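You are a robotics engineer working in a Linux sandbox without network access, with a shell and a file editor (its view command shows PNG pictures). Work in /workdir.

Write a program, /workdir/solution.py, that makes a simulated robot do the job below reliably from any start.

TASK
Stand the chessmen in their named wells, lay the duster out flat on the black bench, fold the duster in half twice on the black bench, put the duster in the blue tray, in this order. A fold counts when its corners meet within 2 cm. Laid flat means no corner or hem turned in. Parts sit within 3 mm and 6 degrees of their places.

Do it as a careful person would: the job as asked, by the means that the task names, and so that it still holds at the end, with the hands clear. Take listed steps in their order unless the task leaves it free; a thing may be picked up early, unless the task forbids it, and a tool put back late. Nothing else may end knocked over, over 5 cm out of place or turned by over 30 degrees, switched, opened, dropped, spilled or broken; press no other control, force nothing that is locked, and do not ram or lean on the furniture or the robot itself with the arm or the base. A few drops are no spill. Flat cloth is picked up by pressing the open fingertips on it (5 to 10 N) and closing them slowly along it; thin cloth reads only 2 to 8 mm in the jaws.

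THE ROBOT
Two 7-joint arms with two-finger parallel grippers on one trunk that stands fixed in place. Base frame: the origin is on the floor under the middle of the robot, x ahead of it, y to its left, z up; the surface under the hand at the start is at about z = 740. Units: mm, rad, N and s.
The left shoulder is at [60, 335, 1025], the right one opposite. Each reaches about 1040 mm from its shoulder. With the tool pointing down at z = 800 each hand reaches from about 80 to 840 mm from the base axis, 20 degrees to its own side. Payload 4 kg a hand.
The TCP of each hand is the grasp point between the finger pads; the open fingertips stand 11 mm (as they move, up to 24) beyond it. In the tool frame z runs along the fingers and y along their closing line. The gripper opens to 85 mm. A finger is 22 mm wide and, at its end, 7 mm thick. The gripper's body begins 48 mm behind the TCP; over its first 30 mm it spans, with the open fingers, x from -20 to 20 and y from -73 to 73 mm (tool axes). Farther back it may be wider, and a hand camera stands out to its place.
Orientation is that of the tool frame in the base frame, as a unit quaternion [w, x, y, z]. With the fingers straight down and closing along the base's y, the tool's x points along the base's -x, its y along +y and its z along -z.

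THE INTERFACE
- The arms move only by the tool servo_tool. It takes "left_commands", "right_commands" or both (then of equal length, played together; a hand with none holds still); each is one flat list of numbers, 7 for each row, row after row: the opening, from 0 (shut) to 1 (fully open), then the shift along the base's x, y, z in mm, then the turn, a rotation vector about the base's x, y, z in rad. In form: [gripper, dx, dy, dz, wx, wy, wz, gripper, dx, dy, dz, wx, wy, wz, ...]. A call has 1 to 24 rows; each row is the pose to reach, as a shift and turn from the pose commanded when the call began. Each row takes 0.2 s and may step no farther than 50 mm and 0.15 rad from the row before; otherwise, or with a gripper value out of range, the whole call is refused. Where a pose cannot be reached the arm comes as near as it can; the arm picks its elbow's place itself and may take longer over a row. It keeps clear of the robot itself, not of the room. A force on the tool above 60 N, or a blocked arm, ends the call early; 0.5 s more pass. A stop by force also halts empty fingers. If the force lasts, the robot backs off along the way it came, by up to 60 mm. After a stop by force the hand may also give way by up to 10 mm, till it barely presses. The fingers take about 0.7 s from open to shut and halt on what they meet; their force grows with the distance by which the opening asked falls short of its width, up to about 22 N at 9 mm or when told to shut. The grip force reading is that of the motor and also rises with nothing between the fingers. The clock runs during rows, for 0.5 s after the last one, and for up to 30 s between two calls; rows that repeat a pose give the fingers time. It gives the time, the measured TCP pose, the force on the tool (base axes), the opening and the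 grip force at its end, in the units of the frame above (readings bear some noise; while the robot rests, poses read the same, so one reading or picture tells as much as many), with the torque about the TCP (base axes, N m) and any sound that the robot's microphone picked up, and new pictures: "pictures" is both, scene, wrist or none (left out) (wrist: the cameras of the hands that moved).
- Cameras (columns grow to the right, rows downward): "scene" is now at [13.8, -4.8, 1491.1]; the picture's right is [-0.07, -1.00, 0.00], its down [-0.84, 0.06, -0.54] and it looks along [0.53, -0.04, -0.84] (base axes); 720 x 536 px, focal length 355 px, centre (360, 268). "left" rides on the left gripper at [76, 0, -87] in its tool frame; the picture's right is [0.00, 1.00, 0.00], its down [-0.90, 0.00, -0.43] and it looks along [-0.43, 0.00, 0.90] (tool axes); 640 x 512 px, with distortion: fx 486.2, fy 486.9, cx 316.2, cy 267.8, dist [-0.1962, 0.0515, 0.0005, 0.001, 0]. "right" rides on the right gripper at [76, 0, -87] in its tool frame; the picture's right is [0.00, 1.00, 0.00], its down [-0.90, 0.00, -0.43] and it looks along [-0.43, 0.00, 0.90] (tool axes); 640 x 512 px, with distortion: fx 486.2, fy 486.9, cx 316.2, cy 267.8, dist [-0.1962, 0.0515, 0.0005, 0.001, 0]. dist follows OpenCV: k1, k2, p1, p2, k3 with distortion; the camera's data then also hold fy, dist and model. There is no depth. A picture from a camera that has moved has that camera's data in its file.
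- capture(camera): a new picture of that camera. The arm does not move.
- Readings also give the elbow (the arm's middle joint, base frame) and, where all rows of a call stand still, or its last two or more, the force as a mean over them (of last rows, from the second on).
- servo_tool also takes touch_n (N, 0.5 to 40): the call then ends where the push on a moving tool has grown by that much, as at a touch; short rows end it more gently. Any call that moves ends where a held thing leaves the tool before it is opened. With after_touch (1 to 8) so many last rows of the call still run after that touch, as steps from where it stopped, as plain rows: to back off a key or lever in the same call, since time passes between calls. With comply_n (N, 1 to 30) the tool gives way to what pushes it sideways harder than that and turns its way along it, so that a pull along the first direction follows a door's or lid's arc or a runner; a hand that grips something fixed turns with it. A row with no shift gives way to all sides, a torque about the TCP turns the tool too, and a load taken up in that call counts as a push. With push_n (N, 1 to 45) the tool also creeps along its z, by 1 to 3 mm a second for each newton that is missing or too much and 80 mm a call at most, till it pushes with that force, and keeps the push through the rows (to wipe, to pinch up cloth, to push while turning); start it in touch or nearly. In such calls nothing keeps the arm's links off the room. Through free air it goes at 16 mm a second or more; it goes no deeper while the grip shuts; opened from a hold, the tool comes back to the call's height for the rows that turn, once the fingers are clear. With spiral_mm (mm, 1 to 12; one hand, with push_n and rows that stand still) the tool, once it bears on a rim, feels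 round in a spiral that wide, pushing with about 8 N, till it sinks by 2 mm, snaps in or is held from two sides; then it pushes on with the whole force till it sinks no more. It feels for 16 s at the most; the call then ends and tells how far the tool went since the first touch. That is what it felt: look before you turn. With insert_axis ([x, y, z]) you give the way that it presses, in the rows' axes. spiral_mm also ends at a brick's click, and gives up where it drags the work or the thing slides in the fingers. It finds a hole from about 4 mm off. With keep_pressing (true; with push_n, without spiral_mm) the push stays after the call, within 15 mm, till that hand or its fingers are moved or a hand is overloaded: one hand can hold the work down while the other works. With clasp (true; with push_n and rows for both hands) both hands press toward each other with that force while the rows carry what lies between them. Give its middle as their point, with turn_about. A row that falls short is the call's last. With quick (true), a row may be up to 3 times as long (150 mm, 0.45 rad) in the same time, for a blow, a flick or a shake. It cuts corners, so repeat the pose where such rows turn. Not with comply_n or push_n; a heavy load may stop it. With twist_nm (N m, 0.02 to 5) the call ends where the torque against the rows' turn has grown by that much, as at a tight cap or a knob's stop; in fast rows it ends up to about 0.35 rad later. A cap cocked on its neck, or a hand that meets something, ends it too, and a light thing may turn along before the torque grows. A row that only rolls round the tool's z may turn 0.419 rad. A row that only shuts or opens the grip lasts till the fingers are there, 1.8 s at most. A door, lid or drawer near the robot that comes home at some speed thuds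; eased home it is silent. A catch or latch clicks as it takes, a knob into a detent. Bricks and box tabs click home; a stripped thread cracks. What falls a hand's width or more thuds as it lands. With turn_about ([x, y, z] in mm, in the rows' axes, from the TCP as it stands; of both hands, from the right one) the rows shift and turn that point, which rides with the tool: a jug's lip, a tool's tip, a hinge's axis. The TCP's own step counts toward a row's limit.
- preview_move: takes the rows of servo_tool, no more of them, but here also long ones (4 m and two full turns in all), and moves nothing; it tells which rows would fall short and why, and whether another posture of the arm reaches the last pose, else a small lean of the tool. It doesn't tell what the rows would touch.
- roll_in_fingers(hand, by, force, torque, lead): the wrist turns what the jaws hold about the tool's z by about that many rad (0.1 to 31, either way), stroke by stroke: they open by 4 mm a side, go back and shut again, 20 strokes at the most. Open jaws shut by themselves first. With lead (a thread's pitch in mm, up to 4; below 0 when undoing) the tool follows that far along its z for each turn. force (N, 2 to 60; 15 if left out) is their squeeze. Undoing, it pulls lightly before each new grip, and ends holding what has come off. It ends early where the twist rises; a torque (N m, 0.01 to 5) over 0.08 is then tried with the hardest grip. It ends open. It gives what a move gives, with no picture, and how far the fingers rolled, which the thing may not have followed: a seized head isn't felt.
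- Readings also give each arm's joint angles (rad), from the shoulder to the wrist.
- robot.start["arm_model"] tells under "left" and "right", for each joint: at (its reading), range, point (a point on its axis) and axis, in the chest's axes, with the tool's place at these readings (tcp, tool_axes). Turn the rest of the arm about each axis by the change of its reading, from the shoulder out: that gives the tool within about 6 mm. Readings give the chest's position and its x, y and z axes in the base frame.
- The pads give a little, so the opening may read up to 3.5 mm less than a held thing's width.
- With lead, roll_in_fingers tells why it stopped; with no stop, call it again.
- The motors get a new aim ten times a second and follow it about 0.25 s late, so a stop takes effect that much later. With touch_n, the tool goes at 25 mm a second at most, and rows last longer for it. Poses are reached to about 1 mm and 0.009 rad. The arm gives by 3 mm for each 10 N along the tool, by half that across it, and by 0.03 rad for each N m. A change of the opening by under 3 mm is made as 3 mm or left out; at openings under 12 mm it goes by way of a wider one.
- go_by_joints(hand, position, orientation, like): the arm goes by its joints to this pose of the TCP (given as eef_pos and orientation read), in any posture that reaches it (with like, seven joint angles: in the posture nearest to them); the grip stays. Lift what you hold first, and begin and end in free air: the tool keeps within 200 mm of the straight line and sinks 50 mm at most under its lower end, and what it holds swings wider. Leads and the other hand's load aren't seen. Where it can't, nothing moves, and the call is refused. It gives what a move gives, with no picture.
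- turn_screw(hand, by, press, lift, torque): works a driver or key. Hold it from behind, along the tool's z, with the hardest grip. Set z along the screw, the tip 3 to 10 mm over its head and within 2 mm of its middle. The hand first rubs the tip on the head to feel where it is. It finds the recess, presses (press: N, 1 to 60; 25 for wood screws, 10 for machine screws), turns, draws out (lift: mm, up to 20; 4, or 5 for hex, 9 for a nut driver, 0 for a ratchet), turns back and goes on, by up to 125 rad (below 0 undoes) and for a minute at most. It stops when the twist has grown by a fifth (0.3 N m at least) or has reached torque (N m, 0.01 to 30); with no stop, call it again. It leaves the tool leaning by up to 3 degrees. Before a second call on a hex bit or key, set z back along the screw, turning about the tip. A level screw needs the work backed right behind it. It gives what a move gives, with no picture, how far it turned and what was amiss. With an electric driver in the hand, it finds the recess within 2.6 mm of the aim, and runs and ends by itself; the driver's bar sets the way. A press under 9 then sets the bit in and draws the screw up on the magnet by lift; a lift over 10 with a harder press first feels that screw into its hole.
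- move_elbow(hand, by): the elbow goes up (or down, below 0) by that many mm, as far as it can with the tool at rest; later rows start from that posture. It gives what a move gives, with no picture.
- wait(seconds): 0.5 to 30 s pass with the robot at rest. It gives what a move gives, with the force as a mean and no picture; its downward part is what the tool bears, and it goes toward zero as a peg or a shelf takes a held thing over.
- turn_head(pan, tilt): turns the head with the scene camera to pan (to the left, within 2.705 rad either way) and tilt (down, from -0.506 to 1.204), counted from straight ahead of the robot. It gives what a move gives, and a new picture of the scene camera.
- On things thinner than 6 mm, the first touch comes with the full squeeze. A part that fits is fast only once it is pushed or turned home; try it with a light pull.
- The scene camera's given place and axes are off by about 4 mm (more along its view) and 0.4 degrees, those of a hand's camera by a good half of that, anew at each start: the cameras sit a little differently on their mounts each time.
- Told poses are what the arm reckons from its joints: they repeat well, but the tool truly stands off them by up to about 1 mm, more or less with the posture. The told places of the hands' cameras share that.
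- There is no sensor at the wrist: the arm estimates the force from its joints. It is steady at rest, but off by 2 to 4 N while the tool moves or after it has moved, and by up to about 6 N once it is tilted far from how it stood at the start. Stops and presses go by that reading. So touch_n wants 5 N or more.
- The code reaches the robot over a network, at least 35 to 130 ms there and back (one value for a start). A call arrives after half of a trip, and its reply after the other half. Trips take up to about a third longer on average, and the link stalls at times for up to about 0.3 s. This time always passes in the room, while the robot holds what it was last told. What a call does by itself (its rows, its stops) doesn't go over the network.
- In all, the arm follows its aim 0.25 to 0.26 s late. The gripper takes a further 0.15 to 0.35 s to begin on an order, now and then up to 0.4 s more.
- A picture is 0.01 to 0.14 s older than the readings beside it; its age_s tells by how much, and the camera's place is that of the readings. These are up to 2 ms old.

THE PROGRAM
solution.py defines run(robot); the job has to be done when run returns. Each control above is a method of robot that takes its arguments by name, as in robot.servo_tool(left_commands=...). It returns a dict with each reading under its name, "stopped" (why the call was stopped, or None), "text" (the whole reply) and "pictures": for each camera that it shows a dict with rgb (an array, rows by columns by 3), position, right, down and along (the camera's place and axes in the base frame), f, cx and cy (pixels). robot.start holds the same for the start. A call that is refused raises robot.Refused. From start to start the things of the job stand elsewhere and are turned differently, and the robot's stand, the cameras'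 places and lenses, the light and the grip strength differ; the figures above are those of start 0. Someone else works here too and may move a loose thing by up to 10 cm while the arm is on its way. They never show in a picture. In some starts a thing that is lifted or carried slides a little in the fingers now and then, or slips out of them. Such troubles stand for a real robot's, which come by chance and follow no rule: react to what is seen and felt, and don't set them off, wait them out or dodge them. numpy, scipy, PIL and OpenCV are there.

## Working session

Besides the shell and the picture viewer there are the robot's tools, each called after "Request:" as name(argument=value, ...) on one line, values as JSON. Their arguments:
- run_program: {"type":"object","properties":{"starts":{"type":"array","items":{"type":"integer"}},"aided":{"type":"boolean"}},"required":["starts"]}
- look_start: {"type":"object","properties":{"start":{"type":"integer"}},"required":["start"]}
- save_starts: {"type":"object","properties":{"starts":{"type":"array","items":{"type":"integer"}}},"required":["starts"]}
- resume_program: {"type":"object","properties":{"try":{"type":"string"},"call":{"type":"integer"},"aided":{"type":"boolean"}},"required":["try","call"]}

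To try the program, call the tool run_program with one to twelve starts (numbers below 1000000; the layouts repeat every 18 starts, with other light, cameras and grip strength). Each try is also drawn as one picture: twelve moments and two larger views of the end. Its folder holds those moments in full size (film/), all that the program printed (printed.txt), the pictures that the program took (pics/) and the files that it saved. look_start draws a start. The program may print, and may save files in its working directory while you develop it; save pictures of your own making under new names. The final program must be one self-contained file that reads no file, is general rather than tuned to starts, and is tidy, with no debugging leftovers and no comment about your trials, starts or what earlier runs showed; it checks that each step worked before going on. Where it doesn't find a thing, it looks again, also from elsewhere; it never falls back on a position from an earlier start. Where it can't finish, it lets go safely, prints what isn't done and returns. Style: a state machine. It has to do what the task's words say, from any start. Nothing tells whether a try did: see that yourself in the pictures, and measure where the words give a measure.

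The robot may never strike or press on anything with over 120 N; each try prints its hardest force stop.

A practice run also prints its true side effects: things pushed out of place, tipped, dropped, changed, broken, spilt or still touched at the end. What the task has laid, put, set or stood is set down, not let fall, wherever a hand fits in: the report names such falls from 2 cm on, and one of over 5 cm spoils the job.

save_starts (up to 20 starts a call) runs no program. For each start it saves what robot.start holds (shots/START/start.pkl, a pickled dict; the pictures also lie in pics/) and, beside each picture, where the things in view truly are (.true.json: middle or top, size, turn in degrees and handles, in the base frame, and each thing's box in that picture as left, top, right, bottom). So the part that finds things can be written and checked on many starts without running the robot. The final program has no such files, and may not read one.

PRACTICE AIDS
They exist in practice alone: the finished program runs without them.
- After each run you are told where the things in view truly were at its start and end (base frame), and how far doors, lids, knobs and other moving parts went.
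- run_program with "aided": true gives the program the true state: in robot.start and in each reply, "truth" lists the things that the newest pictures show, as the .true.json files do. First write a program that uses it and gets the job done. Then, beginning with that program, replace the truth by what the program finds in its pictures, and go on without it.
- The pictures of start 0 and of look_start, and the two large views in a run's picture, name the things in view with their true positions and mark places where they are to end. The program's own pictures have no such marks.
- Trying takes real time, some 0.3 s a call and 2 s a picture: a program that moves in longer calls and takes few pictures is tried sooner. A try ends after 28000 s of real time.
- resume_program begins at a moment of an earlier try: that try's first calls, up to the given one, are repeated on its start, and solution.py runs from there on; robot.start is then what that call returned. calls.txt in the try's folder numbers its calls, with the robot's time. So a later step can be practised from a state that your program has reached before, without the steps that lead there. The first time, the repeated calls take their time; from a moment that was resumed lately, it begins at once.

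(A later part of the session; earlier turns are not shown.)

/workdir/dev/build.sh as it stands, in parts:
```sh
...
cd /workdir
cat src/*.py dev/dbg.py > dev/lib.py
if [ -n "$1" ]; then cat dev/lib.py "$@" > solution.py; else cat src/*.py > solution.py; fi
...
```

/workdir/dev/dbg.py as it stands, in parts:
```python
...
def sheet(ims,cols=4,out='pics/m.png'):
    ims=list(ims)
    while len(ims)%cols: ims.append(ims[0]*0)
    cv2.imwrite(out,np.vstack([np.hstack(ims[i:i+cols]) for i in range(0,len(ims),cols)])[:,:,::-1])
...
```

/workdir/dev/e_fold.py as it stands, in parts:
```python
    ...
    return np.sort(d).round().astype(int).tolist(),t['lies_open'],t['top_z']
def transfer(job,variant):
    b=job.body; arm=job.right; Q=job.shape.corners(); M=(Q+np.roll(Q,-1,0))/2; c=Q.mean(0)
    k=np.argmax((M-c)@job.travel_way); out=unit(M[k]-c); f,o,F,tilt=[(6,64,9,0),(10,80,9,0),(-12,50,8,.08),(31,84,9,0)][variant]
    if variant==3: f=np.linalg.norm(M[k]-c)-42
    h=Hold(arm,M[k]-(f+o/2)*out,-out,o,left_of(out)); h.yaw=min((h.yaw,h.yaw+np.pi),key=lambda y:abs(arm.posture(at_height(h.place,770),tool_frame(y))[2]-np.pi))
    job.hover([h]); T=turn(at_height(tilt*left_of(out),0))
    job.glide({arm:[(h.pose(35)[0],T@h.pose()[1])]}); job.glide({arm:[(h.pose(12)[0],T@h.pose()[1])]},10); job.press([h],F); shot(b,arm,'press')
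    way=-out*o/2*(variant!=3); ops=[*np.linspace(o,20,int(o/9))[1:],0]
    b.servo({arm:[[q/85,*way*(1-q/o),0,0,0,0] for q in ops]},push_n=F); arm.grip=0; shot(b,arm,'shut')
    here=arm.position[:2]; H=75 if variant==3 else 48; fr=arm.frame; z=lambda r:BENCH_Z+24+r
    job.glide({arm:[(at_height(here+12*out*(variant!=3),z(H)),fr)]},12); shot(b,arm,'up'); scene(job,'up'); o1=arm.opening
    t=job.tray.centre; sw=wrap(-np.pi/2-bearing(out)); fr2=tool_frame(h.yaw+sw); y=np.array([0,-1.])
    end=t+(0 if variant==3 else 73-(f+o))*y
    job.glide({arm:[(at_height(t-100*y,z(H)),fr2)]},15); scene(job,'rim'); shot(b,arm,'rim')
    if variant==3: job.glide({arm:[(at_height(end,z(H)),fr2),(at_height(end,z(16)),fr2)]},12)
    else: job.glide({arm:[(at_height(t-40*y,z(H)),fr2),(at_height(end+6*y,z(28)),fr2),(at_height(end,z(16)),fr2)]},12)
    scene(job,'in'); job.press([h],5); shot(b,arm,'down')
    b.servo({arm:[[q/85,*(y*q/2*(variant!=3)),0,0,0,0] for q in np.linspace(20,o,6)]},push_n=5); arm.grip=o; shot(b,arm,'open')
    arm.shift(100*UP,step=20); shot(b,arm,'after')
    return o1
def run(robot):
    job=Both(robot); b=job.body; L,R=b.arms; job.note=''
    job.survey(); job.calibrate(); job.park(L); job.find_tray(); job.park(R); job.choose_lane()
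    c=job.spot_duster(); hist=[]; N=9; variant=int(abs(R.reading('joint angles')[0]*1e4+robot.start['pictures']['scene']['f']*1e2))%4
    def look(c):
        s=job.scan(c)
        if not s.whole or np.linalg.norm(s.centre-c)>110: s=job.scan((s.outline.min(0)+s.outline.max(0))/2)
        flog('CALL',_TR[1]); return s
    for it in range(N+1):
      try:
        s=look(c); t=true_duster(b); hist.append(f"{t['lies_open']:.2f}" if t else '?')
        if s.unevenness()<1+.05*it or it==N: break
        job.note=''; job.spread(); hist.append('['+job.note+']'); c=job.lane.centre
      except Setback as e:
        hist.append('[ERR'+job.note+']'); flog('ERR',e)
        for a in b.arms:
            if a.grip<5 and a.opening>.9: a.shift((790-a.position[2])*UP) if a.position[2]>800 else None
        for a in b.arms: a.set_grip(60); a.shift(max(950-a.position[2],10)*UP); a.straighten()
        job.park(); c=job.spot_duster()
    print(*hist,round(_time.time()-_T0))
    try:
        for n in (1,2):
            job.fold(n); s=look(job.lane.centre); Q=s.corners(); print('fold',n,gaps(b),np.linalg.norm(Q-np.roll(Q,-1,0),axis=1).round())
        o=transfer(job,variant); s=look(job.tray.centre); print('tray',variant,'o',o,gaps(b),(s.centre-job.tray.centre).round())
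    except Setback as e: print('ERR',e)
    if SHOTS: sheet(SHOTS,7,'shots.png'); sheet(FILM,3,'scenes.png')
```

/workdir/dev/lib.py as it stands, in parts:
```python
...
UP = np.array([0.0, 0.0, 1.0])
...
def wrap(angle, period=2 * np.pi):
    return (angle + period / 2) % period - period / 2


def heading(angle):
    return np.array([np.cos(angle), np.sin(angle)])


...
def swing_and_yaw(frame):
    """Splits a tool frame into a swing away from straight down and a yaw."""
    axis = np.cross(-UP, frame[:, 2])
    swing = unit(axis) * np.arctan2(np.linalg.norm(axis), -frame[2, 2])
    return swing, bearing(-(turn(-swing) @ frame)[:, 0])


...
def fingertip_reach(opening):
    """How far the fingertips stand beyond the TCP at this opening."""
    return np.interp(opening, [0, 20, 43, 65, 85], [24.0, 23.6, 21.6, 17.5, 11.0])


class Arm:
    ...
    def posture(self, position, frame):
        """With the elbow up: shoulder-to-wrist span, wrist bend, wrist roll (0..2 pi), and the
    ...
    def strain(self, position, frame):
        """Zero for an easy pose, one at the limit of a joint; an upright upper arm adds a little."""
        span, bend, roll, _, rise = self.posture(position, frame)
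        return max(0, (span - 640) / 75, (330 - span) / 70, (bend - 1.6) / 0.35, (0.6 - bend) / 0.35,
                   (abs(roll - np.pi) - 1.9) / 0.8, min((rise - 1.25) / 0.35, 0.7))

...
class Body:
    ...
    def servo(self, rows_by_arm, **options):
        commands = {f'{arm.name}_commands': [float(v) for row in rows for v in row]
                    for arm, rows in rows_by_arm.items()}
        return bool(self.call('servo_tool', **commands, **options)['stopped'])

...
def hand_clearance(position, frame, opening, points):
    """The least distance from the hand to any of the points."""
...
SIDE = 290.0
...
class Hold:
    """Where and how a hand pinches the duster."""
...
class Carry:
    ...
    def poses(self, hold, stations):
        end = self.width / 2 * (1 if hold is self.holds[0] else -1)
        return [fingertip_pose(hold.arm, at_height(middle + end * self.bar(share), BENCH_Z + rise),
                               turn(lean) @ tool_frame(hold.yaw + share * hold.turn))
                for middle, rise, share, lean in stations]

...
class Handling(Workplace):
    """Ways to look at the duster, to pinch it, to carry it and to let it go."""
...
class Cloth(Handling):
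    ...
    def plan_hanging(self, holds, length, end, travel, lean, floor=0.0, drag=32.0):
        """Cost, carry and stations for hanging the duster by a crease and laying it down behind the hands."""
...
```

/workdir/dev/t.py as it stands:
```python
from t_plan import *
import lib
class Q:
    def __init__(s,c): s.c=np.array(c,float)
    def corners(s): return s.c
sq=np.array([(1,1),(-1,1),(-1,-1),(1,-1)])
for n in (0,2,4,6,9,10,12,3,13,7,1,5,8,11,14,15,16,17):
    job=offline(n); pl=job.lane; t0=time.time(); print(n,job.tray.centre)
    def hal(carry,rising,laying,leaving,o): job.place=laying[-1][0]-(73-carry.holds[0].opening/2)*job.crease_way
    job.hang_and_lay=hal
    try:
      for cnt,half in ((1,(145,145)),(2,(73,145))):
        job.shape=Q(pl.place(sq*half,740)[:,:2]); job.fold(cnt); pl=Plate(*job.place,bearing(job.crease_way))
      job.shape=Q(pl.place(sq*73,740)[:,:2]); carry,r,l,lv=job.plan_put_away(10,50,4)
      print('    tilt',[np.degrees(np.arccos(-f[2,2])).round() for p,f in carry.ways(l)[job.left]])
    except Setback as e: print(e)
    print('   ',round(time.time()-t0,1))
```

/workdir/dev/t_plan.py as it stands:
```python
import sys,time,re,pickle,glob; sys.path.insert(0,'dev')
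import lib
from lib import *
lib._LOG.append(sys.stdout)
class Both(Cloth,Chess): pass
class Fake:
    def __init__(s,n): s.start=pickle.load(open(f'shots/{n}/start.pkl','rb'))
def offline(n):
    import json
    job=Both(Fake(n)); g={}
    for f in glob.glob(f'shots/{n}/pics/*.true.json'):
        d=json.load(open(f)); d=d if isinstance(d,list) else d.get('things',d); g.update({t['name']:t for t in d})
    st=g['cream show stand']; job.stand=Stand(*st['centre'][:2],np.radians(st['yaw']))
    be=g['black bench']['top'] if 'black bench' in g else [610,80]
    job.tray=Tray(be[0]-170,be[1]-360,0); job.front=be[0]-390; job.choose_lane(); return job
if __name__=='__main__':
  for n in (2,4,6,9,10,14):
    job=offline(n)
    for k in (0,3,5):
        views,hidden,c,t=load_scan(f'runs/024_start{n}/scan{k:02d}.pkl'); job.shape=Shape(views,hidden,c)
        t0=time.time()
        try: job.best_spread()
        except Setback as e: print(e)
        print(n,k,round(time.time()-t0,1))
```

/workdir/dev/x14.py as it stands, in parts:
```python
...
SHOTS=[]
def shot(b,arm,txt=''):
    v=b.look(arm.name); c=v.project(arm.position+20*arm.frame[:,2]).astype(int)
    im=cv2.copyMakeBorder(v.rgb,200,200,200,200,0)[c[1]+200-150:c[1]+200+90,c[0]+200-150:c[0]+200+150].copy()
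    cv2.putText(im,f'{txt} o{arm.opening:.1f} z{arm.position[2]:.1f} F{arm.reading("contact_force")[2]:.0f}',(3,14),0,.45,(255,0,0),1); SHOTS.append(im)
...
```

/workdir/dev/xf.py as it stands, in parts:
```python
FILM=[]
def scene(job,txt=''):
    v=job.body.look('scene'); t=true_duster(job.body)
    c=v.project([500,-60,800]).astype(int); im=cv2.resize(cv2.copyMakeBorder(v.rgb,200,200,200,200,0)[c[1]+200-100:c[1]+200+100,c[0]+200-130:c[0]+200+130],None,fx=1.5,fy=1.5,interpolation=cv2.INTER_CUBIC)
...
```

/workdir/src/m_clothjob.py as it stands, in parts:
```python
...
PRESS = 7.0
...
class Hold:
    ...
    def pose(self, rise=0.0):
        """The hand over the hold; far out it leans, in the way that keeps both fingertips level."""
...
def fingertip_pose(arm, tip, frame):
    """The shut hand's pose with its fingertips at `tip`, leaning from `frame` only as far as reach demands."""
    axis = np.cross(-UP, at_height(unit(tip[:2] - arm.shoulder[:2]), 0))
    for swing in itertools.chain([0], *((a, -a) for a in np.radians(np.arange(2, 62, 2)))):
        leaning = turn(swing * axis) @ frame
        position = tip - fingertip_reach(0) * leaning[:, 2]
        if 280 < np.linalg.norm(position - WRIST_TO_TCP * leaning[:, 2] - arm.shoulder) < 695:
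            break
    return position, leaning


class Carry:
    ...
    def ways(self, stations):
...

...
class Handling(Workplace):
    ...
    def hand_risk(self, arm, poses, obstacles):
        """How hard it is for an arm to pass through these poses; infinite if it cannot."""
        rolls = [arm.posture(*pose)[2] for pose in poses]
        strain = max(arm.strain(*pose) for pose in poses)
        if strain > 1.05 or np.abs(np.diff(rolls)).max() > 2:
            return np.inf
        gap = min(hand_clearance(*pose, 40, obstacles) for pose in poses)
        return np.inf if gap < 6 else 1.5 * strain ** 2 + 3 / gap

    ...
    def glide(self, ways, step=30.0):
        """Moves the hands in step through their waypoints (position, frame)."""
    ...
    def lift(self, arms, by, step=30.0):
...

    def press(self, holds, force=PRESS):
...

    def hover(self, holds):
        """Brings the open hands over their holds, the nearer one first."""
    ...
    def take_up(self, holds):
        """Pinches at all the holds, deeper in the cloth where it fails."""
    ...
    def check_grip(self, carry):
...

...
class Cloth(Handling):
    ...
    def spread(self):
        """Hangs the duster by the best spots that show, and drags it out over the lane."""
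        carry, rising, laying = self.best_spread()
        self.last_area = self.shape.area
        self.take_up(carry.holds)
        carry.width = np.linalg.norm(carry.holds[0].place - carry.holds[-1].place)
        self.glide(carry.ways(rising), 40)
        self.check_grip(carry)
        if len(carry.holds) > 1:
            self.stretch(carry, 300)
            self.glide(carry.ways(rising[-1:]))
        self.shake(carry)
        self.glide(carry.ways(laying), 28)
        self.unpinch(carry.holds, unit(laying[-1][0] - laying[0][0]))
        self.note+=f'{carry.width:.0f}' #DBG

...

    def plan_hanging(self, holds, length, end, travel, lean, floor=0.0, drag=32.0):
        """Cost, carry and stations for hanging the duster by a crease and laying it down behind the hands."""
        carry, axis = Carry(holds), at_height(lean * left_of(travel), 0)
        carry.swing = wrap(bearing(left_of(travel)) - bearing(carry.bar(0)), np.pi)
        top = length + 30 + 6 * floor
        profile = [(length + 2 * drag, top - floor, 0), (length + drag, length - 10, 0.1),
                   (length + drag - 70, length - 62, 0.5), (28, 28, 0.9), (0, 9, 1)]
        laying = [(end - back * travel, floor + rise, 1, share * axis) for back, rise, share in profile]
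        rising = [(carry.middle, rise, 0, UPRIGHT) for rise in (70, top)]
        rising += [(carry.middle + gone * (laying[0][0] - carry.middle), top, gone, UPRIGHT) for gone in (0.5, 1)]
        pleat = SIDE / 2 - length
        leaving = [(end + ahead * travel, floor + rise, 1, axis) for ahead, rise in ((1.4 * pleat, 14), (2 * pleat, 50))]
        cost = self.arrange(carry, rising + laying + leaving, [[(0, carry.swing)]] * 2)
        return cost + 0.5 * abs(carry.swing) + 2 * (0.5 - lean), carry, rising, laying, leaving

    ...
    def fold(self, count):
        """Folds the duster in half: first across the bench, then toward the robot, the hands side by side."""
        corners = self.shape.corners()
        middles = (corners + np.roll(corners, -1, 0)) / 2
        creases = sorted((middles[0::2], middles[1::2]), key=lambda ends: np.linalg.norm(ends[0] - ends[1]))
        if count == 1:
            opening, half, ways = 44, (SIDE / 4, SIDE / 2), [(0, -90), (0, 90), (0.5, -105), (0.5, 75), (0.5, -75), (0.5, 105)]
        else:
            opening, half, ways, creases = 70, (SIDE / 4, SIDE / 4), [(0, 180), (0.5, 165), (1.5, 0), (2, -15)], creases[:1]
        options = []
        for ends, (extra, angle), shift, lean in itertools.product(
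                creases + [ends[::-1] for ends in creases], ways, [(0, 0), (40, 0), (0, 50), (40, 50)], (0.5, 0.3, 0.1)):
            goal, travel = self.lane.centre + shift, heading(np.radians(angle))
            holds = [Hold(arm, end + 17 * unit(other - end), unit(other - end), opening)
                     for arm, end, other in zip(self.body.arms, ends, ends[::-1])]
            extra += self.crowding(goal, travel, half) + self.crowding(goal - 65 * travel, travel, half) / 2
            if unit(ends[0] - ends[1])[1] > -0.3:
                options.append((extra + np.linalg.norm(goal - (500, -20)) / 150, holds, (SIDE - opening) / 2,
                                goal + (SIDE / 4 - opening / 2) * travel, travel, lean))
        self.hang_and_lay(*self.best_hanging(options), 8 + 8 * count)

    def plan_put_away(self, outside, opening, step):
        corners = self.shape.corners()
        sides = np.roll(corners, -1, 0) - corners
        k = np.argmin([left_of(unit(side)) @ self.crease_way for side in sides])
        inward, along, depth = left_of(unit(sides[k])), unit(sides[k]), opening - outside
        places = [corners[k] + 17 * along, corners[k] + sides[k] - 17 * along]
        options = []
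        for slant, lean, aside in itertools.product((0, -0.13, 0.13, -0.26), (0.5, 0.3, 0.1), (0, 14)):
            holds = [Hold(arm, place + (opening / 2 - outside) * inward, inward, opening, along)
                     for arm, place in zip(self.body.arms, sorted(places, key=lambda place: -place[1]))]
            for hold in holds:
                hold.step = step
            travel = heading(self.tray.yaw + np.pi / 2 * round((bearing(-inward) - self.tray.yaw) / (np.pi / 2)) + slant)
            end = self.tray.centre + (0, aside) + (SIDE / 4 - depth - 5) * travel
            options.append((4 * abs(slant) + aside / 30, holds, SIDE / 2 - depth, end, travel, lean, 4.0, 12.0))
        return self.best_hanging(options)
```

```bash
cd /workdir && cat > dev/t3.py <<'E'
from t_plan import *
import lib
np.set_printoptions(linewidth=200)
for n in (2,16):
  job=offline(n); print(job.tray.centre)
  for place,travel in ((np.array([480,-20.]),heading(np.pi)),(np.array([480,-20.]),heading(0))):
    holds=[Hold(a,place+58*travel+(0,56*a.side),-travel,50,np.array([0,-1.*a.side])) for a in job.body.arms]
    hr=Handling.hand_risk
    def hand_risk(arm,poses,obs):
        r=hr(job,arm,poses,obs); roll=[arm.posture(*p)[2] for p in poses]
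        if abs(wrap(swing_and_yaw(poses[0][1])[1]+arm.side*np.pi/2))<1: print(arm.name,round(r,1),'strain',np.round([arm.strain(*p) for p in poses],1),'\n   roll',np.round(roll,1),'bend',np.round([arm.posture(*p)[1] for p in poses],1),'\n   span',np.round([arm.posture(*p)[0] for p in poses]),'clr',np.round([hand_clearance(*p,40,obs) for p in poses])); 
        return r
    job.hand_risk=hand_risk
    print(job.plan_hanging(holds,105,job.tray.centre+28*travel,travel,0.1,4,12)[0])
print([ (j['range']) for j in Fake(0).start['arm_model']['left']['joints']] if 'joints' in Fake(0).start['arm_model']['left'] else Fake(0).start['arm_model']['left'])
E
python3 dev/t3.py
```

```text
lane [466.0, 30.0, 0.0] 0.0 -246.0 330.0 0.14
[ 440. -280.]
left inf strain [0.5 0.5 0.5 0.5 0.6 0.7 0.7 0.7 0.8 0.9 1.  1.1 1.1] 
   roll [5.4 5.4 5.4 5.4 5.5 5.6 5.6 5.6 5.7 5.8 5.8 5.9 5.9] bend [0.6 0.9 0.8 1.  1.3 1.2 1.2 1.2 1.2 1.1 1.  1.  1. ] 
   span [472. 494. 484. 513. 636. 686. 686. 685. 684. 664. 646. 621. 616.] clr [40. 40. 40. 40. 40. 40. 40. 40. 40. 40. 38.  0. 38.]
right inf strain [0.4 0.4 0.4 0.4 0.  0.  0.  0.  0.3 0.7 1.1 1.2 0.7] 
   roll [0.9 0.9 0.9 0.9 1.3 1.6 1.6 1.6 1.6 1.6 1.6 1.6 1.6] bend [0.5 0.8 0.7 1.  1.  1.  1.  0.8 0.5 0.4 0.2 0.2 0.3] 
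   span [447. 471. 461. 491. 487. 524. 524. 488. 394. 359. 324. 282. 281.] clr [40. 40. 40. 40. 40. 40. 40. 40. 40. 40. 38.  0. 39.]
inf
left inf strain [0.3 0.3 0.3 0.3 0.6 1.  1.  0.9 0.8 0.7 0.7 0.7 0.7] 
   roll [5.3 5.3 5.3 5.3 5.6 5.8 5.8 5.8 5.7 5.6 5.6 5.5 5.5] bend [0.8 1.1 1.  1.2 1.2 1.4 1.4 1.2 1.3 1.3 1.2 1.2 1.1] 
   span [566. 585. 576. 601. 609. 658. 658. 649. 681. 686. 692. 693. 690.] clr [40. 40. 40. 40. 40. 40. 40. 40. 40. 40. 40.  0. 39.]
right inf strain [0.2 0.2 0.2 0.2 0.  0.6 0.6 0.1 0.  0.  0.  0.  0. ] 
   roll [1.1 1.1 1.1 1.1 1.2 1.6 1.6 1.6 1.6 1.6 1.6 1.6 1.6] bend [0.8 1.  0.9 1.2 0.9 0.8 0.8 0.6 0.6 0.7 0.7 0.8 0.9] 
   span [546. 565. 556. 582. 451. 348. 348. 329. 389. 418. 445. 502. 531.] clr [40. 40. 40. 40. 40. 40. 40. 40. 40. 40. 38.  0. 38.]
inf
lane [474.0, -131.0, 0.0] 0.0 -204.0 330.0 0.11
[ 490. -480.]
left inf strain [0.5 0.5 0.5 0.5 0.7 0.8 0.8 0.8 1.  1.1 1.2 1.2 1.2] 
   roll [5.4 5.4 5.4 5.4 5.6 5.7 5.7 5.7 5.8 5.9 6.  6.  6. ] bend [0.6 0.9 0.8 1.  1.4 0.5 0.5 0.5 0.6 0.7 0.7 0.7 0.9] 
   span [472. 494. 484. 513. 689. 694. 694. 688. 690. 694. 690. 688. 693.] clr [40. 40. 40. 40. 40. 40. 40. 40. 40. 33. 13.  0. 32.]
right inf strain [0.4 0.4 0.4 0.4 0.  0.  0.  0.  0.  0.1 0.4 0.7 0.4] 
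   roll [0.9 0.9 0.9 0.9 1.5 1.9 1.9 1.9 2.  2.1 2.2 2.3 2.3] bend [0.5 0.8 0.7 1.  1.  1.2 1.2 1.  0.7 0.6 0.4 0.4 0.4] 
   span [447. 471. 461. 491. 493. 604. 604. 573. 486. 455. 424. 377. 366.] clr [40. 40. 40. 40. 40. 40. 40. 40. 40. 40. 38.  0. 38.]
inf
left inf strain [0.3 0.3 0.3 0.3 0.7 1.  1.  1.  0.8 0.7 0.6 0.7 0.7] 
   roll [5.3 5.3 5.3 5.3 5.6 5.9 5.9 5.8 5.7 5.6 5.5 5.4 5.3] bend [0.8 1.1 1.  1.2 1.4 0.9 0.9 0.8 0.6 0.6 0.5 0.4 0.4] 
   span [566. 585. 576. 601. 686. 692. 692. 685. 685. 690. 687. 692. 689.] clr [40. 40. 40. 40. 40. 40. 40. 40. 40. 31. 13.  2. 28.]
right inf strain [0.2 0.2 0.2 0.2 0.  0.  0.  0.  0.  0.  0.  0.  0. ] 
   roll [1.1 1.1 1.1 1.1 1.5 2.1 2.1 2.1 2.  1.9 1.9 1.9 1.9] bend [0.8 1.  0.9 1.2 0.9 0.9 0.9 0.8 0.8 0.8 0.9 1.  1.1] 
   span [546. 565. 556. 582. 455. 438. 438. 425. 482. 508. 534. 587. 614.] clr [40. 40. 40. 40. 40. 40. 40. 40. 40. 40. 38.  0. 38.]
inf
{'at': [0.02217, 0.15184, -0.35832, 1.55491, 0.05323, 1.44496, 2.75849], 'range': [[-3.05433, 3.05433], [-2.19911, 2.19911], [-3.05433, 3.05433], [0.03491, 2.53073], [-3.05433, 3.05433], [-2.04204, 2.04204], [-3.05433, 3.05433]], 'point': [[60.0, 330.0, -128.4], [60.1, 335.4, 0.0], [92.1, 341.0, 208.0], [121.5, 334.4, 416.3], [310.9, 251.1, 390.4], [408.3, 211.7, 377.0], [408.2, 211.5, 209.6]], 'axis': [[0.0, 0.0, -1.0], [0.0222, 0.9998, 0.0], [0.1511, -0.0033, 0.9885], [0.3673, 0.9286, -0.053], [0.92, -0.3711, -0.1259], [0.3741, 0.9274, -0.0002], [-0.0004, -0.0001, -1.0]], 'slides': [False, False, False, False, False, False, False], 'tcp': [408.1, 211.5, 67.5], 'tool_axes': [[-1.0, 0.0003, 0.0004], [0.0003, 1.0, -0.0001], [-0.0004, -0.0001, -1.0]]}
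```

```bash
cd /workdir && python3 - <<'E'
s=open('src/m_clothjob.py').read()
s=s.replace('''        leaving = [(end + ahead * travel, floor + rise, 1, axis) for ahead, rise in ((1.4 * pleat, 14), (2 * pleat, 50))]
''','''        leaving = [(end + min(share * pleat, room) * travel, floor + rise, 1, axis) for share, rise in ((1.4, 14), (2, 50))]
''').replace("floor=0.0, drag=32.0):","floor=0.0, drag=32.0, room=99.0):")
s=s.replace("lean, 4.0, 12.0))","lean, 4.0, 10.0, depth - 40 * abs(slant)))").replace("hand_clearance(*pose, 40, obstacles) for pose in poses)","hand_clearance(*pose, 26, obstacles) for pose in poses)")
s=s.replace("(SIDE / 4 - depth - 5) * travel","(SIDE / 4 - depth - 2) * travel").replace("(0, -0.13, 0.13, -0.26), (0.5, 0.3, 0.1), (0, 14)","(0, -0.12, -0.24), (0.5, 0.3, 0.1, 0.0), (0, 14)")
open('src/m_clothjob.py','w').write(s)
E
dev/build.sh dev/x14.py dev/xf.py dev/e_fold.py; python3 dev/t.py | paste -s | sed 's/lane/\nlane/g; s/\t/ /g; s/  */ /g; s/np.float64//g' | sed -E 's/^lane [^]]*\]( [-0-9.]+){4}//; s/fix hang.*fix hang(.*fix hang)/\1/'; sed -i 's/\[(0, 180), (0.5, 165), (1.5, 0), (2, -15)\]/[(5, 180), (5.5, 165), (0, 0), (0.5, -15)]/' src/m_clothjob.py;  dev/build.sh; python3 dev/t.py | paste -s | sed 's/lane/\nlane/g; s/\t/ /g; s/  */ /g; s/np.float64//g' | sed -E 's/^lane [^]]*\]( [-0-9.]+){4}//; s/fix hang.*fix hang(.*fix hang)/\1/'
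```

```text
 0 [ 440. -430.]  3.64 1.16 [496.5, -95.0] 180 0.1 15 fix hang 4.85 0.0 [409.5, -430.0] -180 0.0 0 tilt [(32.0), (30.0), (22.0), (20.0), (18.0)] 5.4 
 2 [ 440. -280.]  3.47 0.34 [468.5, 30.0] 180 0.1 0 fix hang 4.92 0.0 [409.5, -280.0] -180 0.0 0 tilt [(12.0), (10.0), (0.0), (0.0), (0.0)] 3.1 
 4 [ 440. -330.]  3.47 0.2 [468.5, -47.0] 180 0.1 0 fix hang 4.99 0.0 [409.5, -330.0] -180 0.0 0 tilt [(20.0), (16.0), (8.0), (6.0), (2.0)] 2.7 
 6 [ 440. -430.]  3.65 0.57 [482.5, -88.0] 180 0.1 0 fix hang 4.85 0.0 [409.5, -430.0] -180 0.0 0 tilt [(32.0), (30.0), (22.0), (20.0), (18.0)] 6.1 
 9 [ 490. -330.]  3.4 0.14 [476.5, -5.0] 180 0.1 0 fix hang 4.24 0.0 [459.5, -330.0] -180 0.0 0 tilt [(24.0), (20.0), (12.0), (10.0), (8.0)] 4.4 
 10 [ 540. -330.]  3.47 0.19 [486.5, -5.0] 180 0.1 0 fix hang 4.02 0.0 [509.5, -330.0] -180 0.0 0 tilt [(30.0), (26.0), (18.0), (16.0), (12.0)] 5.2 
 12 [ 440. -430.]  4.03 1.04 [496.5, -159.0] 180 0.1 0 fix hang 4.85 0.0 [409.5, -430.0] -180 0.0 0 tilt [(32.0), (30.0), (22.0), (20.0), (18.0)] 3.2 
 3 [ 440. -380.]  3.33 0.86 [482.5, -53.0] 180 0.1 0 fix hang 4.95 0.0 [409.5, -380.0] -180 0.0 0 tilt [(26.0), (22.0), (14.0), (12.0), (10.0)] 2.9 
 13 [ 490. -330.]  3.28 0.33 [490.5, -54.0] 180 0.1 0 fix hang 4.22 0.0 [459.5, -330.0] -180 0.0 0 tilt [(24.0), (20.0), (12.0), (10.0), (8.0)] 3.0 
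 7 [ 490. -430.]  3.39 0.16 [476.5, -40.0] 180 0.1 0 fix hang 4.37 0.0 [459.5, -430.0] -180 0.0 0 tilt [(38.0), (36.0), (26.0), (24.0), (22.0)] 3.7 
 1 [ 440. -280.]  3.47 0.43 [468.5, 44.0] 180 0.1 0 fix hang 4.92 0.0 [409.5, -280.0] -180 0.0 0 tilt [(12.0), (10.0), (0.0), (0.0), (0.0)] 3.3 
 5 [ 490. -380.]  3.39 0.16 [476.5, -40.0] 180 0.1 0 fix hang 4.27 0.0 [459.5, -380.0] -180 0.0 0 tilt [(30.0), (28.0), (20.0), (18.0), (14.0)] 4.1 
 8 [ 540. -380.]  3.37 0.49 [500.5, -46.0] 180 0.1 0 fix hang 4.0 0.0 [509.5, -380.0] -180 0.0 0 tilt [(36.0), (34.0), (24.0), (22.0), (20.0)] 3.8 
 11 [ 540. -330.]  3.34 0.32 [498.5, -47.0] 180 0.1 0 fix hang 3.88 0.0 [509.5, -330.0] -180 0.0 0 tilt [(30.0), (26.0), (18.0), (16.0), (12.0)] 2.7 
 14 [ 440. -330.]  3.34 0.16 [482.5, -33.0] 180 0.1 0 fix hang 4.99 0.0 [409.5, -330.0] -180 0.0 0 tilt [(20.0), (16.0), (8.0), (6.0), (2.0)] 3.2 
 15 [ 490. -330.]  3.39 0.17 [476.5, -40.0] 180 0.1 0 fix hang 4.22 0.0 [459.5, -330.0] -180 0.0 0 tilt [(24.0), (20.0), (12.0), (10.0), (8.0)] 2.8 
 16 [ 490. -480.]  3.67 0.42 [476.5, -81.0] 180 0.1 0 fix hang 4.59 0.0 [459.5, -480.0] -180 0.0 0 tilt [(46.0), (44.0), (34.0), (34.0), (30.0)] 4.4 
 17 [ 440. -380.]  3.48 0.06 [468.5, -25.0] 180 0.1 0 fix hang 4.95 0.0 [409.5, -380.0] -180 0.0 0 tilt [(26.0), (22.0), (14.0), (12.0), (10.0)] 3.5

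 0 [ 440. -430.]  2.9 0.78 [531.5, -95.0] 0 0.5 15 fix hang 3.38 0.48 [470.3, -433.7] -7 0.5 -7 tilt [(16.0), (15.0), (25.0), (32.0), (35.0)] 3.0 
 2 [ 440. -280.]  2.83 0.41 [503.5, 30.0] 0 0.5 0 fix hang 3.81 0.0 [470.5, -280.0] 0 0.5 0 tilt [(0.0), (3.0), (12.0), (21.0), (23.0)] 2.3 
 4 [ 440. -330.]  2.87 0.2 [543.5, -47.0] 0 0.5 0 fix hang 3.88 0.0 [470.5, -330.0] 0 0.5 0 tilt [(2.0), (3.0), (13.0), (23.0), (26.0)] 2.1 
 6 [ 440. -430.]  2.78 0.55 [517.5, -88.0] 0 0.3 0 fix hang 3.38 0.48 [470.3, -433.7] -7 0.5 -7 tilt [(16.0), (15.0), (25.0), (32.0), (35.0)] 3.7 
 9 [ 490. -330.]  2.65 0.24 [511.5, -5.0] 0 0.5 0 fix hang 2.87 0.48 [520.3, -333.7] -7 0.5 -7 tilt [(6.0), (5.0), (15.0), (23.0), (26.0)] 3.7 
 10 [ 540. -330.]  2.83 0.22 [561.5, -5.0] 0 0.5 0 fix hang 3.3 0.0 [570.5, -330.0] 0 0.3 0 tilt [(10.0), (9.0), (16.0), (20.0), (24.0)] 5.4 
 12 [ 440. -430.]  2.89 1.0 [531.5, -159.0] 0 0.3 0 fix hang 3.38 0.48 [470.3, -433.7] -7 0.5 -7 tilt [(16.0), (15.0), (25.0), (32.0), (35.0)] 4.4 
 3 [ 440. -380.]  2.79 0.6 [517.5, -103.0] 0 0.3 0 fix hang 3.87 0.0 [470.5, -380.0] 0 0.5 0 tilt [(10.0), (9.0), (18.0), (27.0), (31.0)] 3.4 
 13 [ 490. -330.]  2.84 0.28 [525.5, -54.0] 0 0.3 0 fix hang 2.87 0.48 [520.3, -333.7] -7 0.5 -7 tilt [(6.0), (5.0), (15.0), (23.0), (26.0)] 3.0 
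 7 [ 490. -430.]  2.94 0.16 [551.5, -40.0] 0 0.1 0 fix hang 3.16 0.48 [520.3, -433.7] -7 0.3 -7 tilt [(20.0), (19.0), (26.0), (30.0), (33.0)] 4.1 
 1 [ 440. -280.]  2.86 0.43 [543.5, 44.0] 0 0.5 0 fix hang 3.81 0.0 [470.5, -280.0] 0 0.5 0 tilt [(0.0), (3.0), (12.0), (21.0), (23.0)] 3.3 
 5 [ 490. -380.]  2.94 0.16 [551.5, -40.0] 0 0.1 0 fix hang 2.98 0.48 [520.3, -383.7] -7 0.5 -7 tilt [(12.0), (11.0), (20.0), (28.0), (33.0)] 3.6 
 8 [ 540. -380.]  2.71 0.59 [575.5, -96.0] 0 0.5 0 fix hang 2.91 0.48 [570.3, -383.7] -7 0.3 -7 tilt [(16.0), (15.0), (23.0), (27.0), (30.0)] 3.6 
 11 [ 540. -330.]  2.82 0.33 [573.5, -47.0] 0 0.5 0 fix hang 3.3 0.0 [570.5, -330.0] 0 0.3 0 tilt [(10.0), (9.0), (16.0), (20.0), (24.0)] 3.2 
 14 [ 440. -330.]  2.67 0.3 [517.5, 17.0] 0 0.5 0 fix hang 3.88 0.0 [470.5, -330.0] 0 0.5 0 tilt [(2.0), (3.0), (13.0), (23.0), (26.0)] 3.3 
 15 [ 490. -330.]  2.94 0.17 [551.5, -40.0] 0 0.1 0 fix hang 2.87 0.48 [520.3, -333.7] -7 0.5 -7 tilt [(6.0), (5.0), (15.0), (23.0), (26.0)] 2.8 
 16 [ 490. -480.]  2.81 0.42 [551.5, -81.0] 0 0.5 0 fix hang 3.97 0.0 [520.5, -480.0] 0 0.3 0 tilt [(28.0), (27.0), (33.0), (38.0), (41.0)] 4.4 
 17 [ 440. -380.]  2.92 0.06 [543.5, -25.0] 0 0.5 0 fix hang 3.87 0.0 [470.5, -380.0] 0 0.5 0 tilt [(10.0), (9.0), (18.0), (27.0), (31.0)] 4.1
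```

```bash
cd /workdir && python3 - <<'E'
s=open('src/m_clothjob.py').read()
s=s.replace("[(5, 180), (5.5, 165), (0, 0), (0.5, -15)]","[(0, 0), (0.5, -15), (1, 180), (1.5, 165)]").replace("then toward the robot, the hands","then along it, the hands")
s=s.replace("        position = tip - fingertip_reach(0) * leaning[:, 2]\n","        position = tip - fingertip_reach(0) * leaning[:, 2] + 11 * abs(leaning[2, 0]) * UP\n")
s=s.replace("def plan_put_away(self, outside, opening, step):","def plan_put_away(self, outside, opening, step, leans=(0.5, 0.3, 0.1, 0.0)):").replace("(0, -0.12, -0.24), (0.5, 0.3, 0.1, 0.0), (0, 14)","(0, -0.12, -0.24), leans, (0, 14)")
s=s.replace('''        self.take_up(carry.holds)
        self.glide(carry.ways(rising), 25)
        self.check_grip(carry)
        self.glide(carry.ways(laying), 20)
''','''        self.take_up(carry.holds)
        SNAP(self,'pinched') #DBG
        self.glide(carry.ways(rising), 25)
        SNAP(self,'hang') #DBG
        self.check_grip(carry)
        self.glide(carry.ways(laying), 20)
        SNAP(self,'laid') #DBG
''')
open('src/m_clothjob.py','w').write(s)
s=open('dev/dbg.py').read()
s+='''def SNAP(job,txt): pass
'''
open('dev/dbg.py','w').write(s)
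s=open('dev/e_fold.py').read()
a=s.index('def transfer'); b=s.index('def run')
s=s[:a]+'''ON=[0]
def SNAP(job,txt):
    if ON[0]:
        for a in job.body.arms: shot(job.body,a,txt)
        scene(job,txt)
def transfer(job,variant):
    b=job.body; out,o,step,leans=[(10,50,4,(.5,.3,.1,0)),(10,50,4,(0,)),(-5,70,.01,(0,)),(8,38,4,(.5,.3,.1,0))][variant]
    carry,rising,laying,leaving=job.plan_put_away(out,o,step,leans); H=carry.holds
    job.hover(H); job.glide({h.arm:[h.pose(35)] for h in H}); job.glide({h.arm:[h.pose(6)] for h in H},10); job.press(H); SNAP(job,'press')
    ops=[*np.linspace(o,20,int(o/9))[1:],0]
    b.servo({h.arm:[[q/85,*h.body*(o-q)/2,0,0,0,0] for q in ops] for h in H},push_n=PRESS)
    for h in H: h.arm.grip=0; h.place=h.place+h.body*o/2
    b.servo({h.arm:[[0,0,0,r,0,0,0] for r in (6,14,22,30)] for h in H}); SNAP(job,'pinched'); o1=[round(h.arm.opening,1) for h in H]
    job.glide(carry.ways(rising),25); SNAP(job,'hang'); o1+=[round(h.arm.opening,1) for h in H]
    job.glide(carry.ways(laying),15); SNAP(job,'laid')
    if variant in (0,3):
        for a in carry.arms: a.grip=24
        b.servo({a:[[24/85,0,0,0,0,0,0]]*2 for a in carry.arms}); job.glide(carry.ways(leaving[:1]),14); SNAP(job,'pushed'); job.glide(carry.ways(leaving[1:]),14)
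    else:
        job.press(H,5); w=job.crease_way
        b.servo({h.arm:[[q/85,*w*q/2,0,0,0,0] for q in np.linspace(20,o,5)] for h in H},push_n=5); SNAP(job,'opened')
        for h in H: h.arm.grip=o
    job.lift(carry.arms,110,20)
    return o1
'''+s[b:]
s=s.replace("            job.fold(n); s=look","            ON[0]=n==2; job.fold(n); s=look").replace("sheet(SHOTS,7,'shots.png'); sheet(FILM,3,'scenes.png')","sheet(SHOTS[::2]+[SHOTS[0]*0]*(8-len(SHOTS)//2)+SHOTS[1::2],8,'shots.png'); sheet(FILM,4,'scenes.png')")
open('dev/e_fold.py','w').write(s)
E
dev/build.sh dev/x14.py dev/xf.py dev/e_fold.py; python3 dev/t.py | grep -c cannot; tail -28 dev/e_fold.py
```

```text
0
    job.lift(carry.arms,110,20)
    return o1
def run(robot):
    job=Both(robot); b=job.body; L,R=b.arms; job.note=''
    job.survey(); job.calibrate(); job.park(L); job.find_tray(); job.park(R); job.choose_lane()
    c=job.spot_duster(); hist=[]; N=9; variant=int(abs(R.reading('joint angles')[0]*1e4+robot.start['pictures']['scene']['f']*1e2))%4
    def look(c):
        s=job.scan(c)
        if not s.whole or np.linalg.norm(s.centre-c)>110: s=job.scan((s.outline.min(0)+s.outline.max(0))/2)
        flog('CALL',_TR[1]); return s
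    for it in range(N+1):
      try:
        s=look(c); t=true_duster(b); hist.append(f"{t['lies_open']:.2f}" if t else '?')
        if s.unevenness()<1+.05*it or it==N: break
        job.note=''; job.spread(); hist.append('['+job.note+']'); c=job.lane.centre
      except Setback as e:
        hist.append('[ERR'+job.note+']'); flog('ERR',e)
        for a in b.arms:
            if a.grip<5 and a.opening>.9: a.shift((790-a.position[2])*UP) if a.position[2]>800 else None
        for a in b.arms: a.set_grip(60); a.shift(max(950-a.position[2],10)*UP); a.straighten()
        job.park(); c=job.spot_duster()
    print(*hist,round(_time.time()-_T0))
    try:
        for n in (1,2):
            ON[0]=n==2; job.fold(n); s=look(job.lane.centre); Q=s.corners(); print('fold',n,gaps(b),np.linalg.norm(Q-np.roll(Q,-1,0),axis=1).round())
        o=transfer(job,variant); s=look(job.tray.centre); print('tray',variant,'o',o,gaps(b),(s.centre-job.tray.centre).round())
    except Setback as e: print('ERR',e)
    if SHOTS: sheet(SHOTS[::2]+[SHOTS[0]*0]*(8-len(SHOTS)//2)+SHOTS[1::2],8,'shots.png'); sheet(FILM,4,'scenes.png')
```

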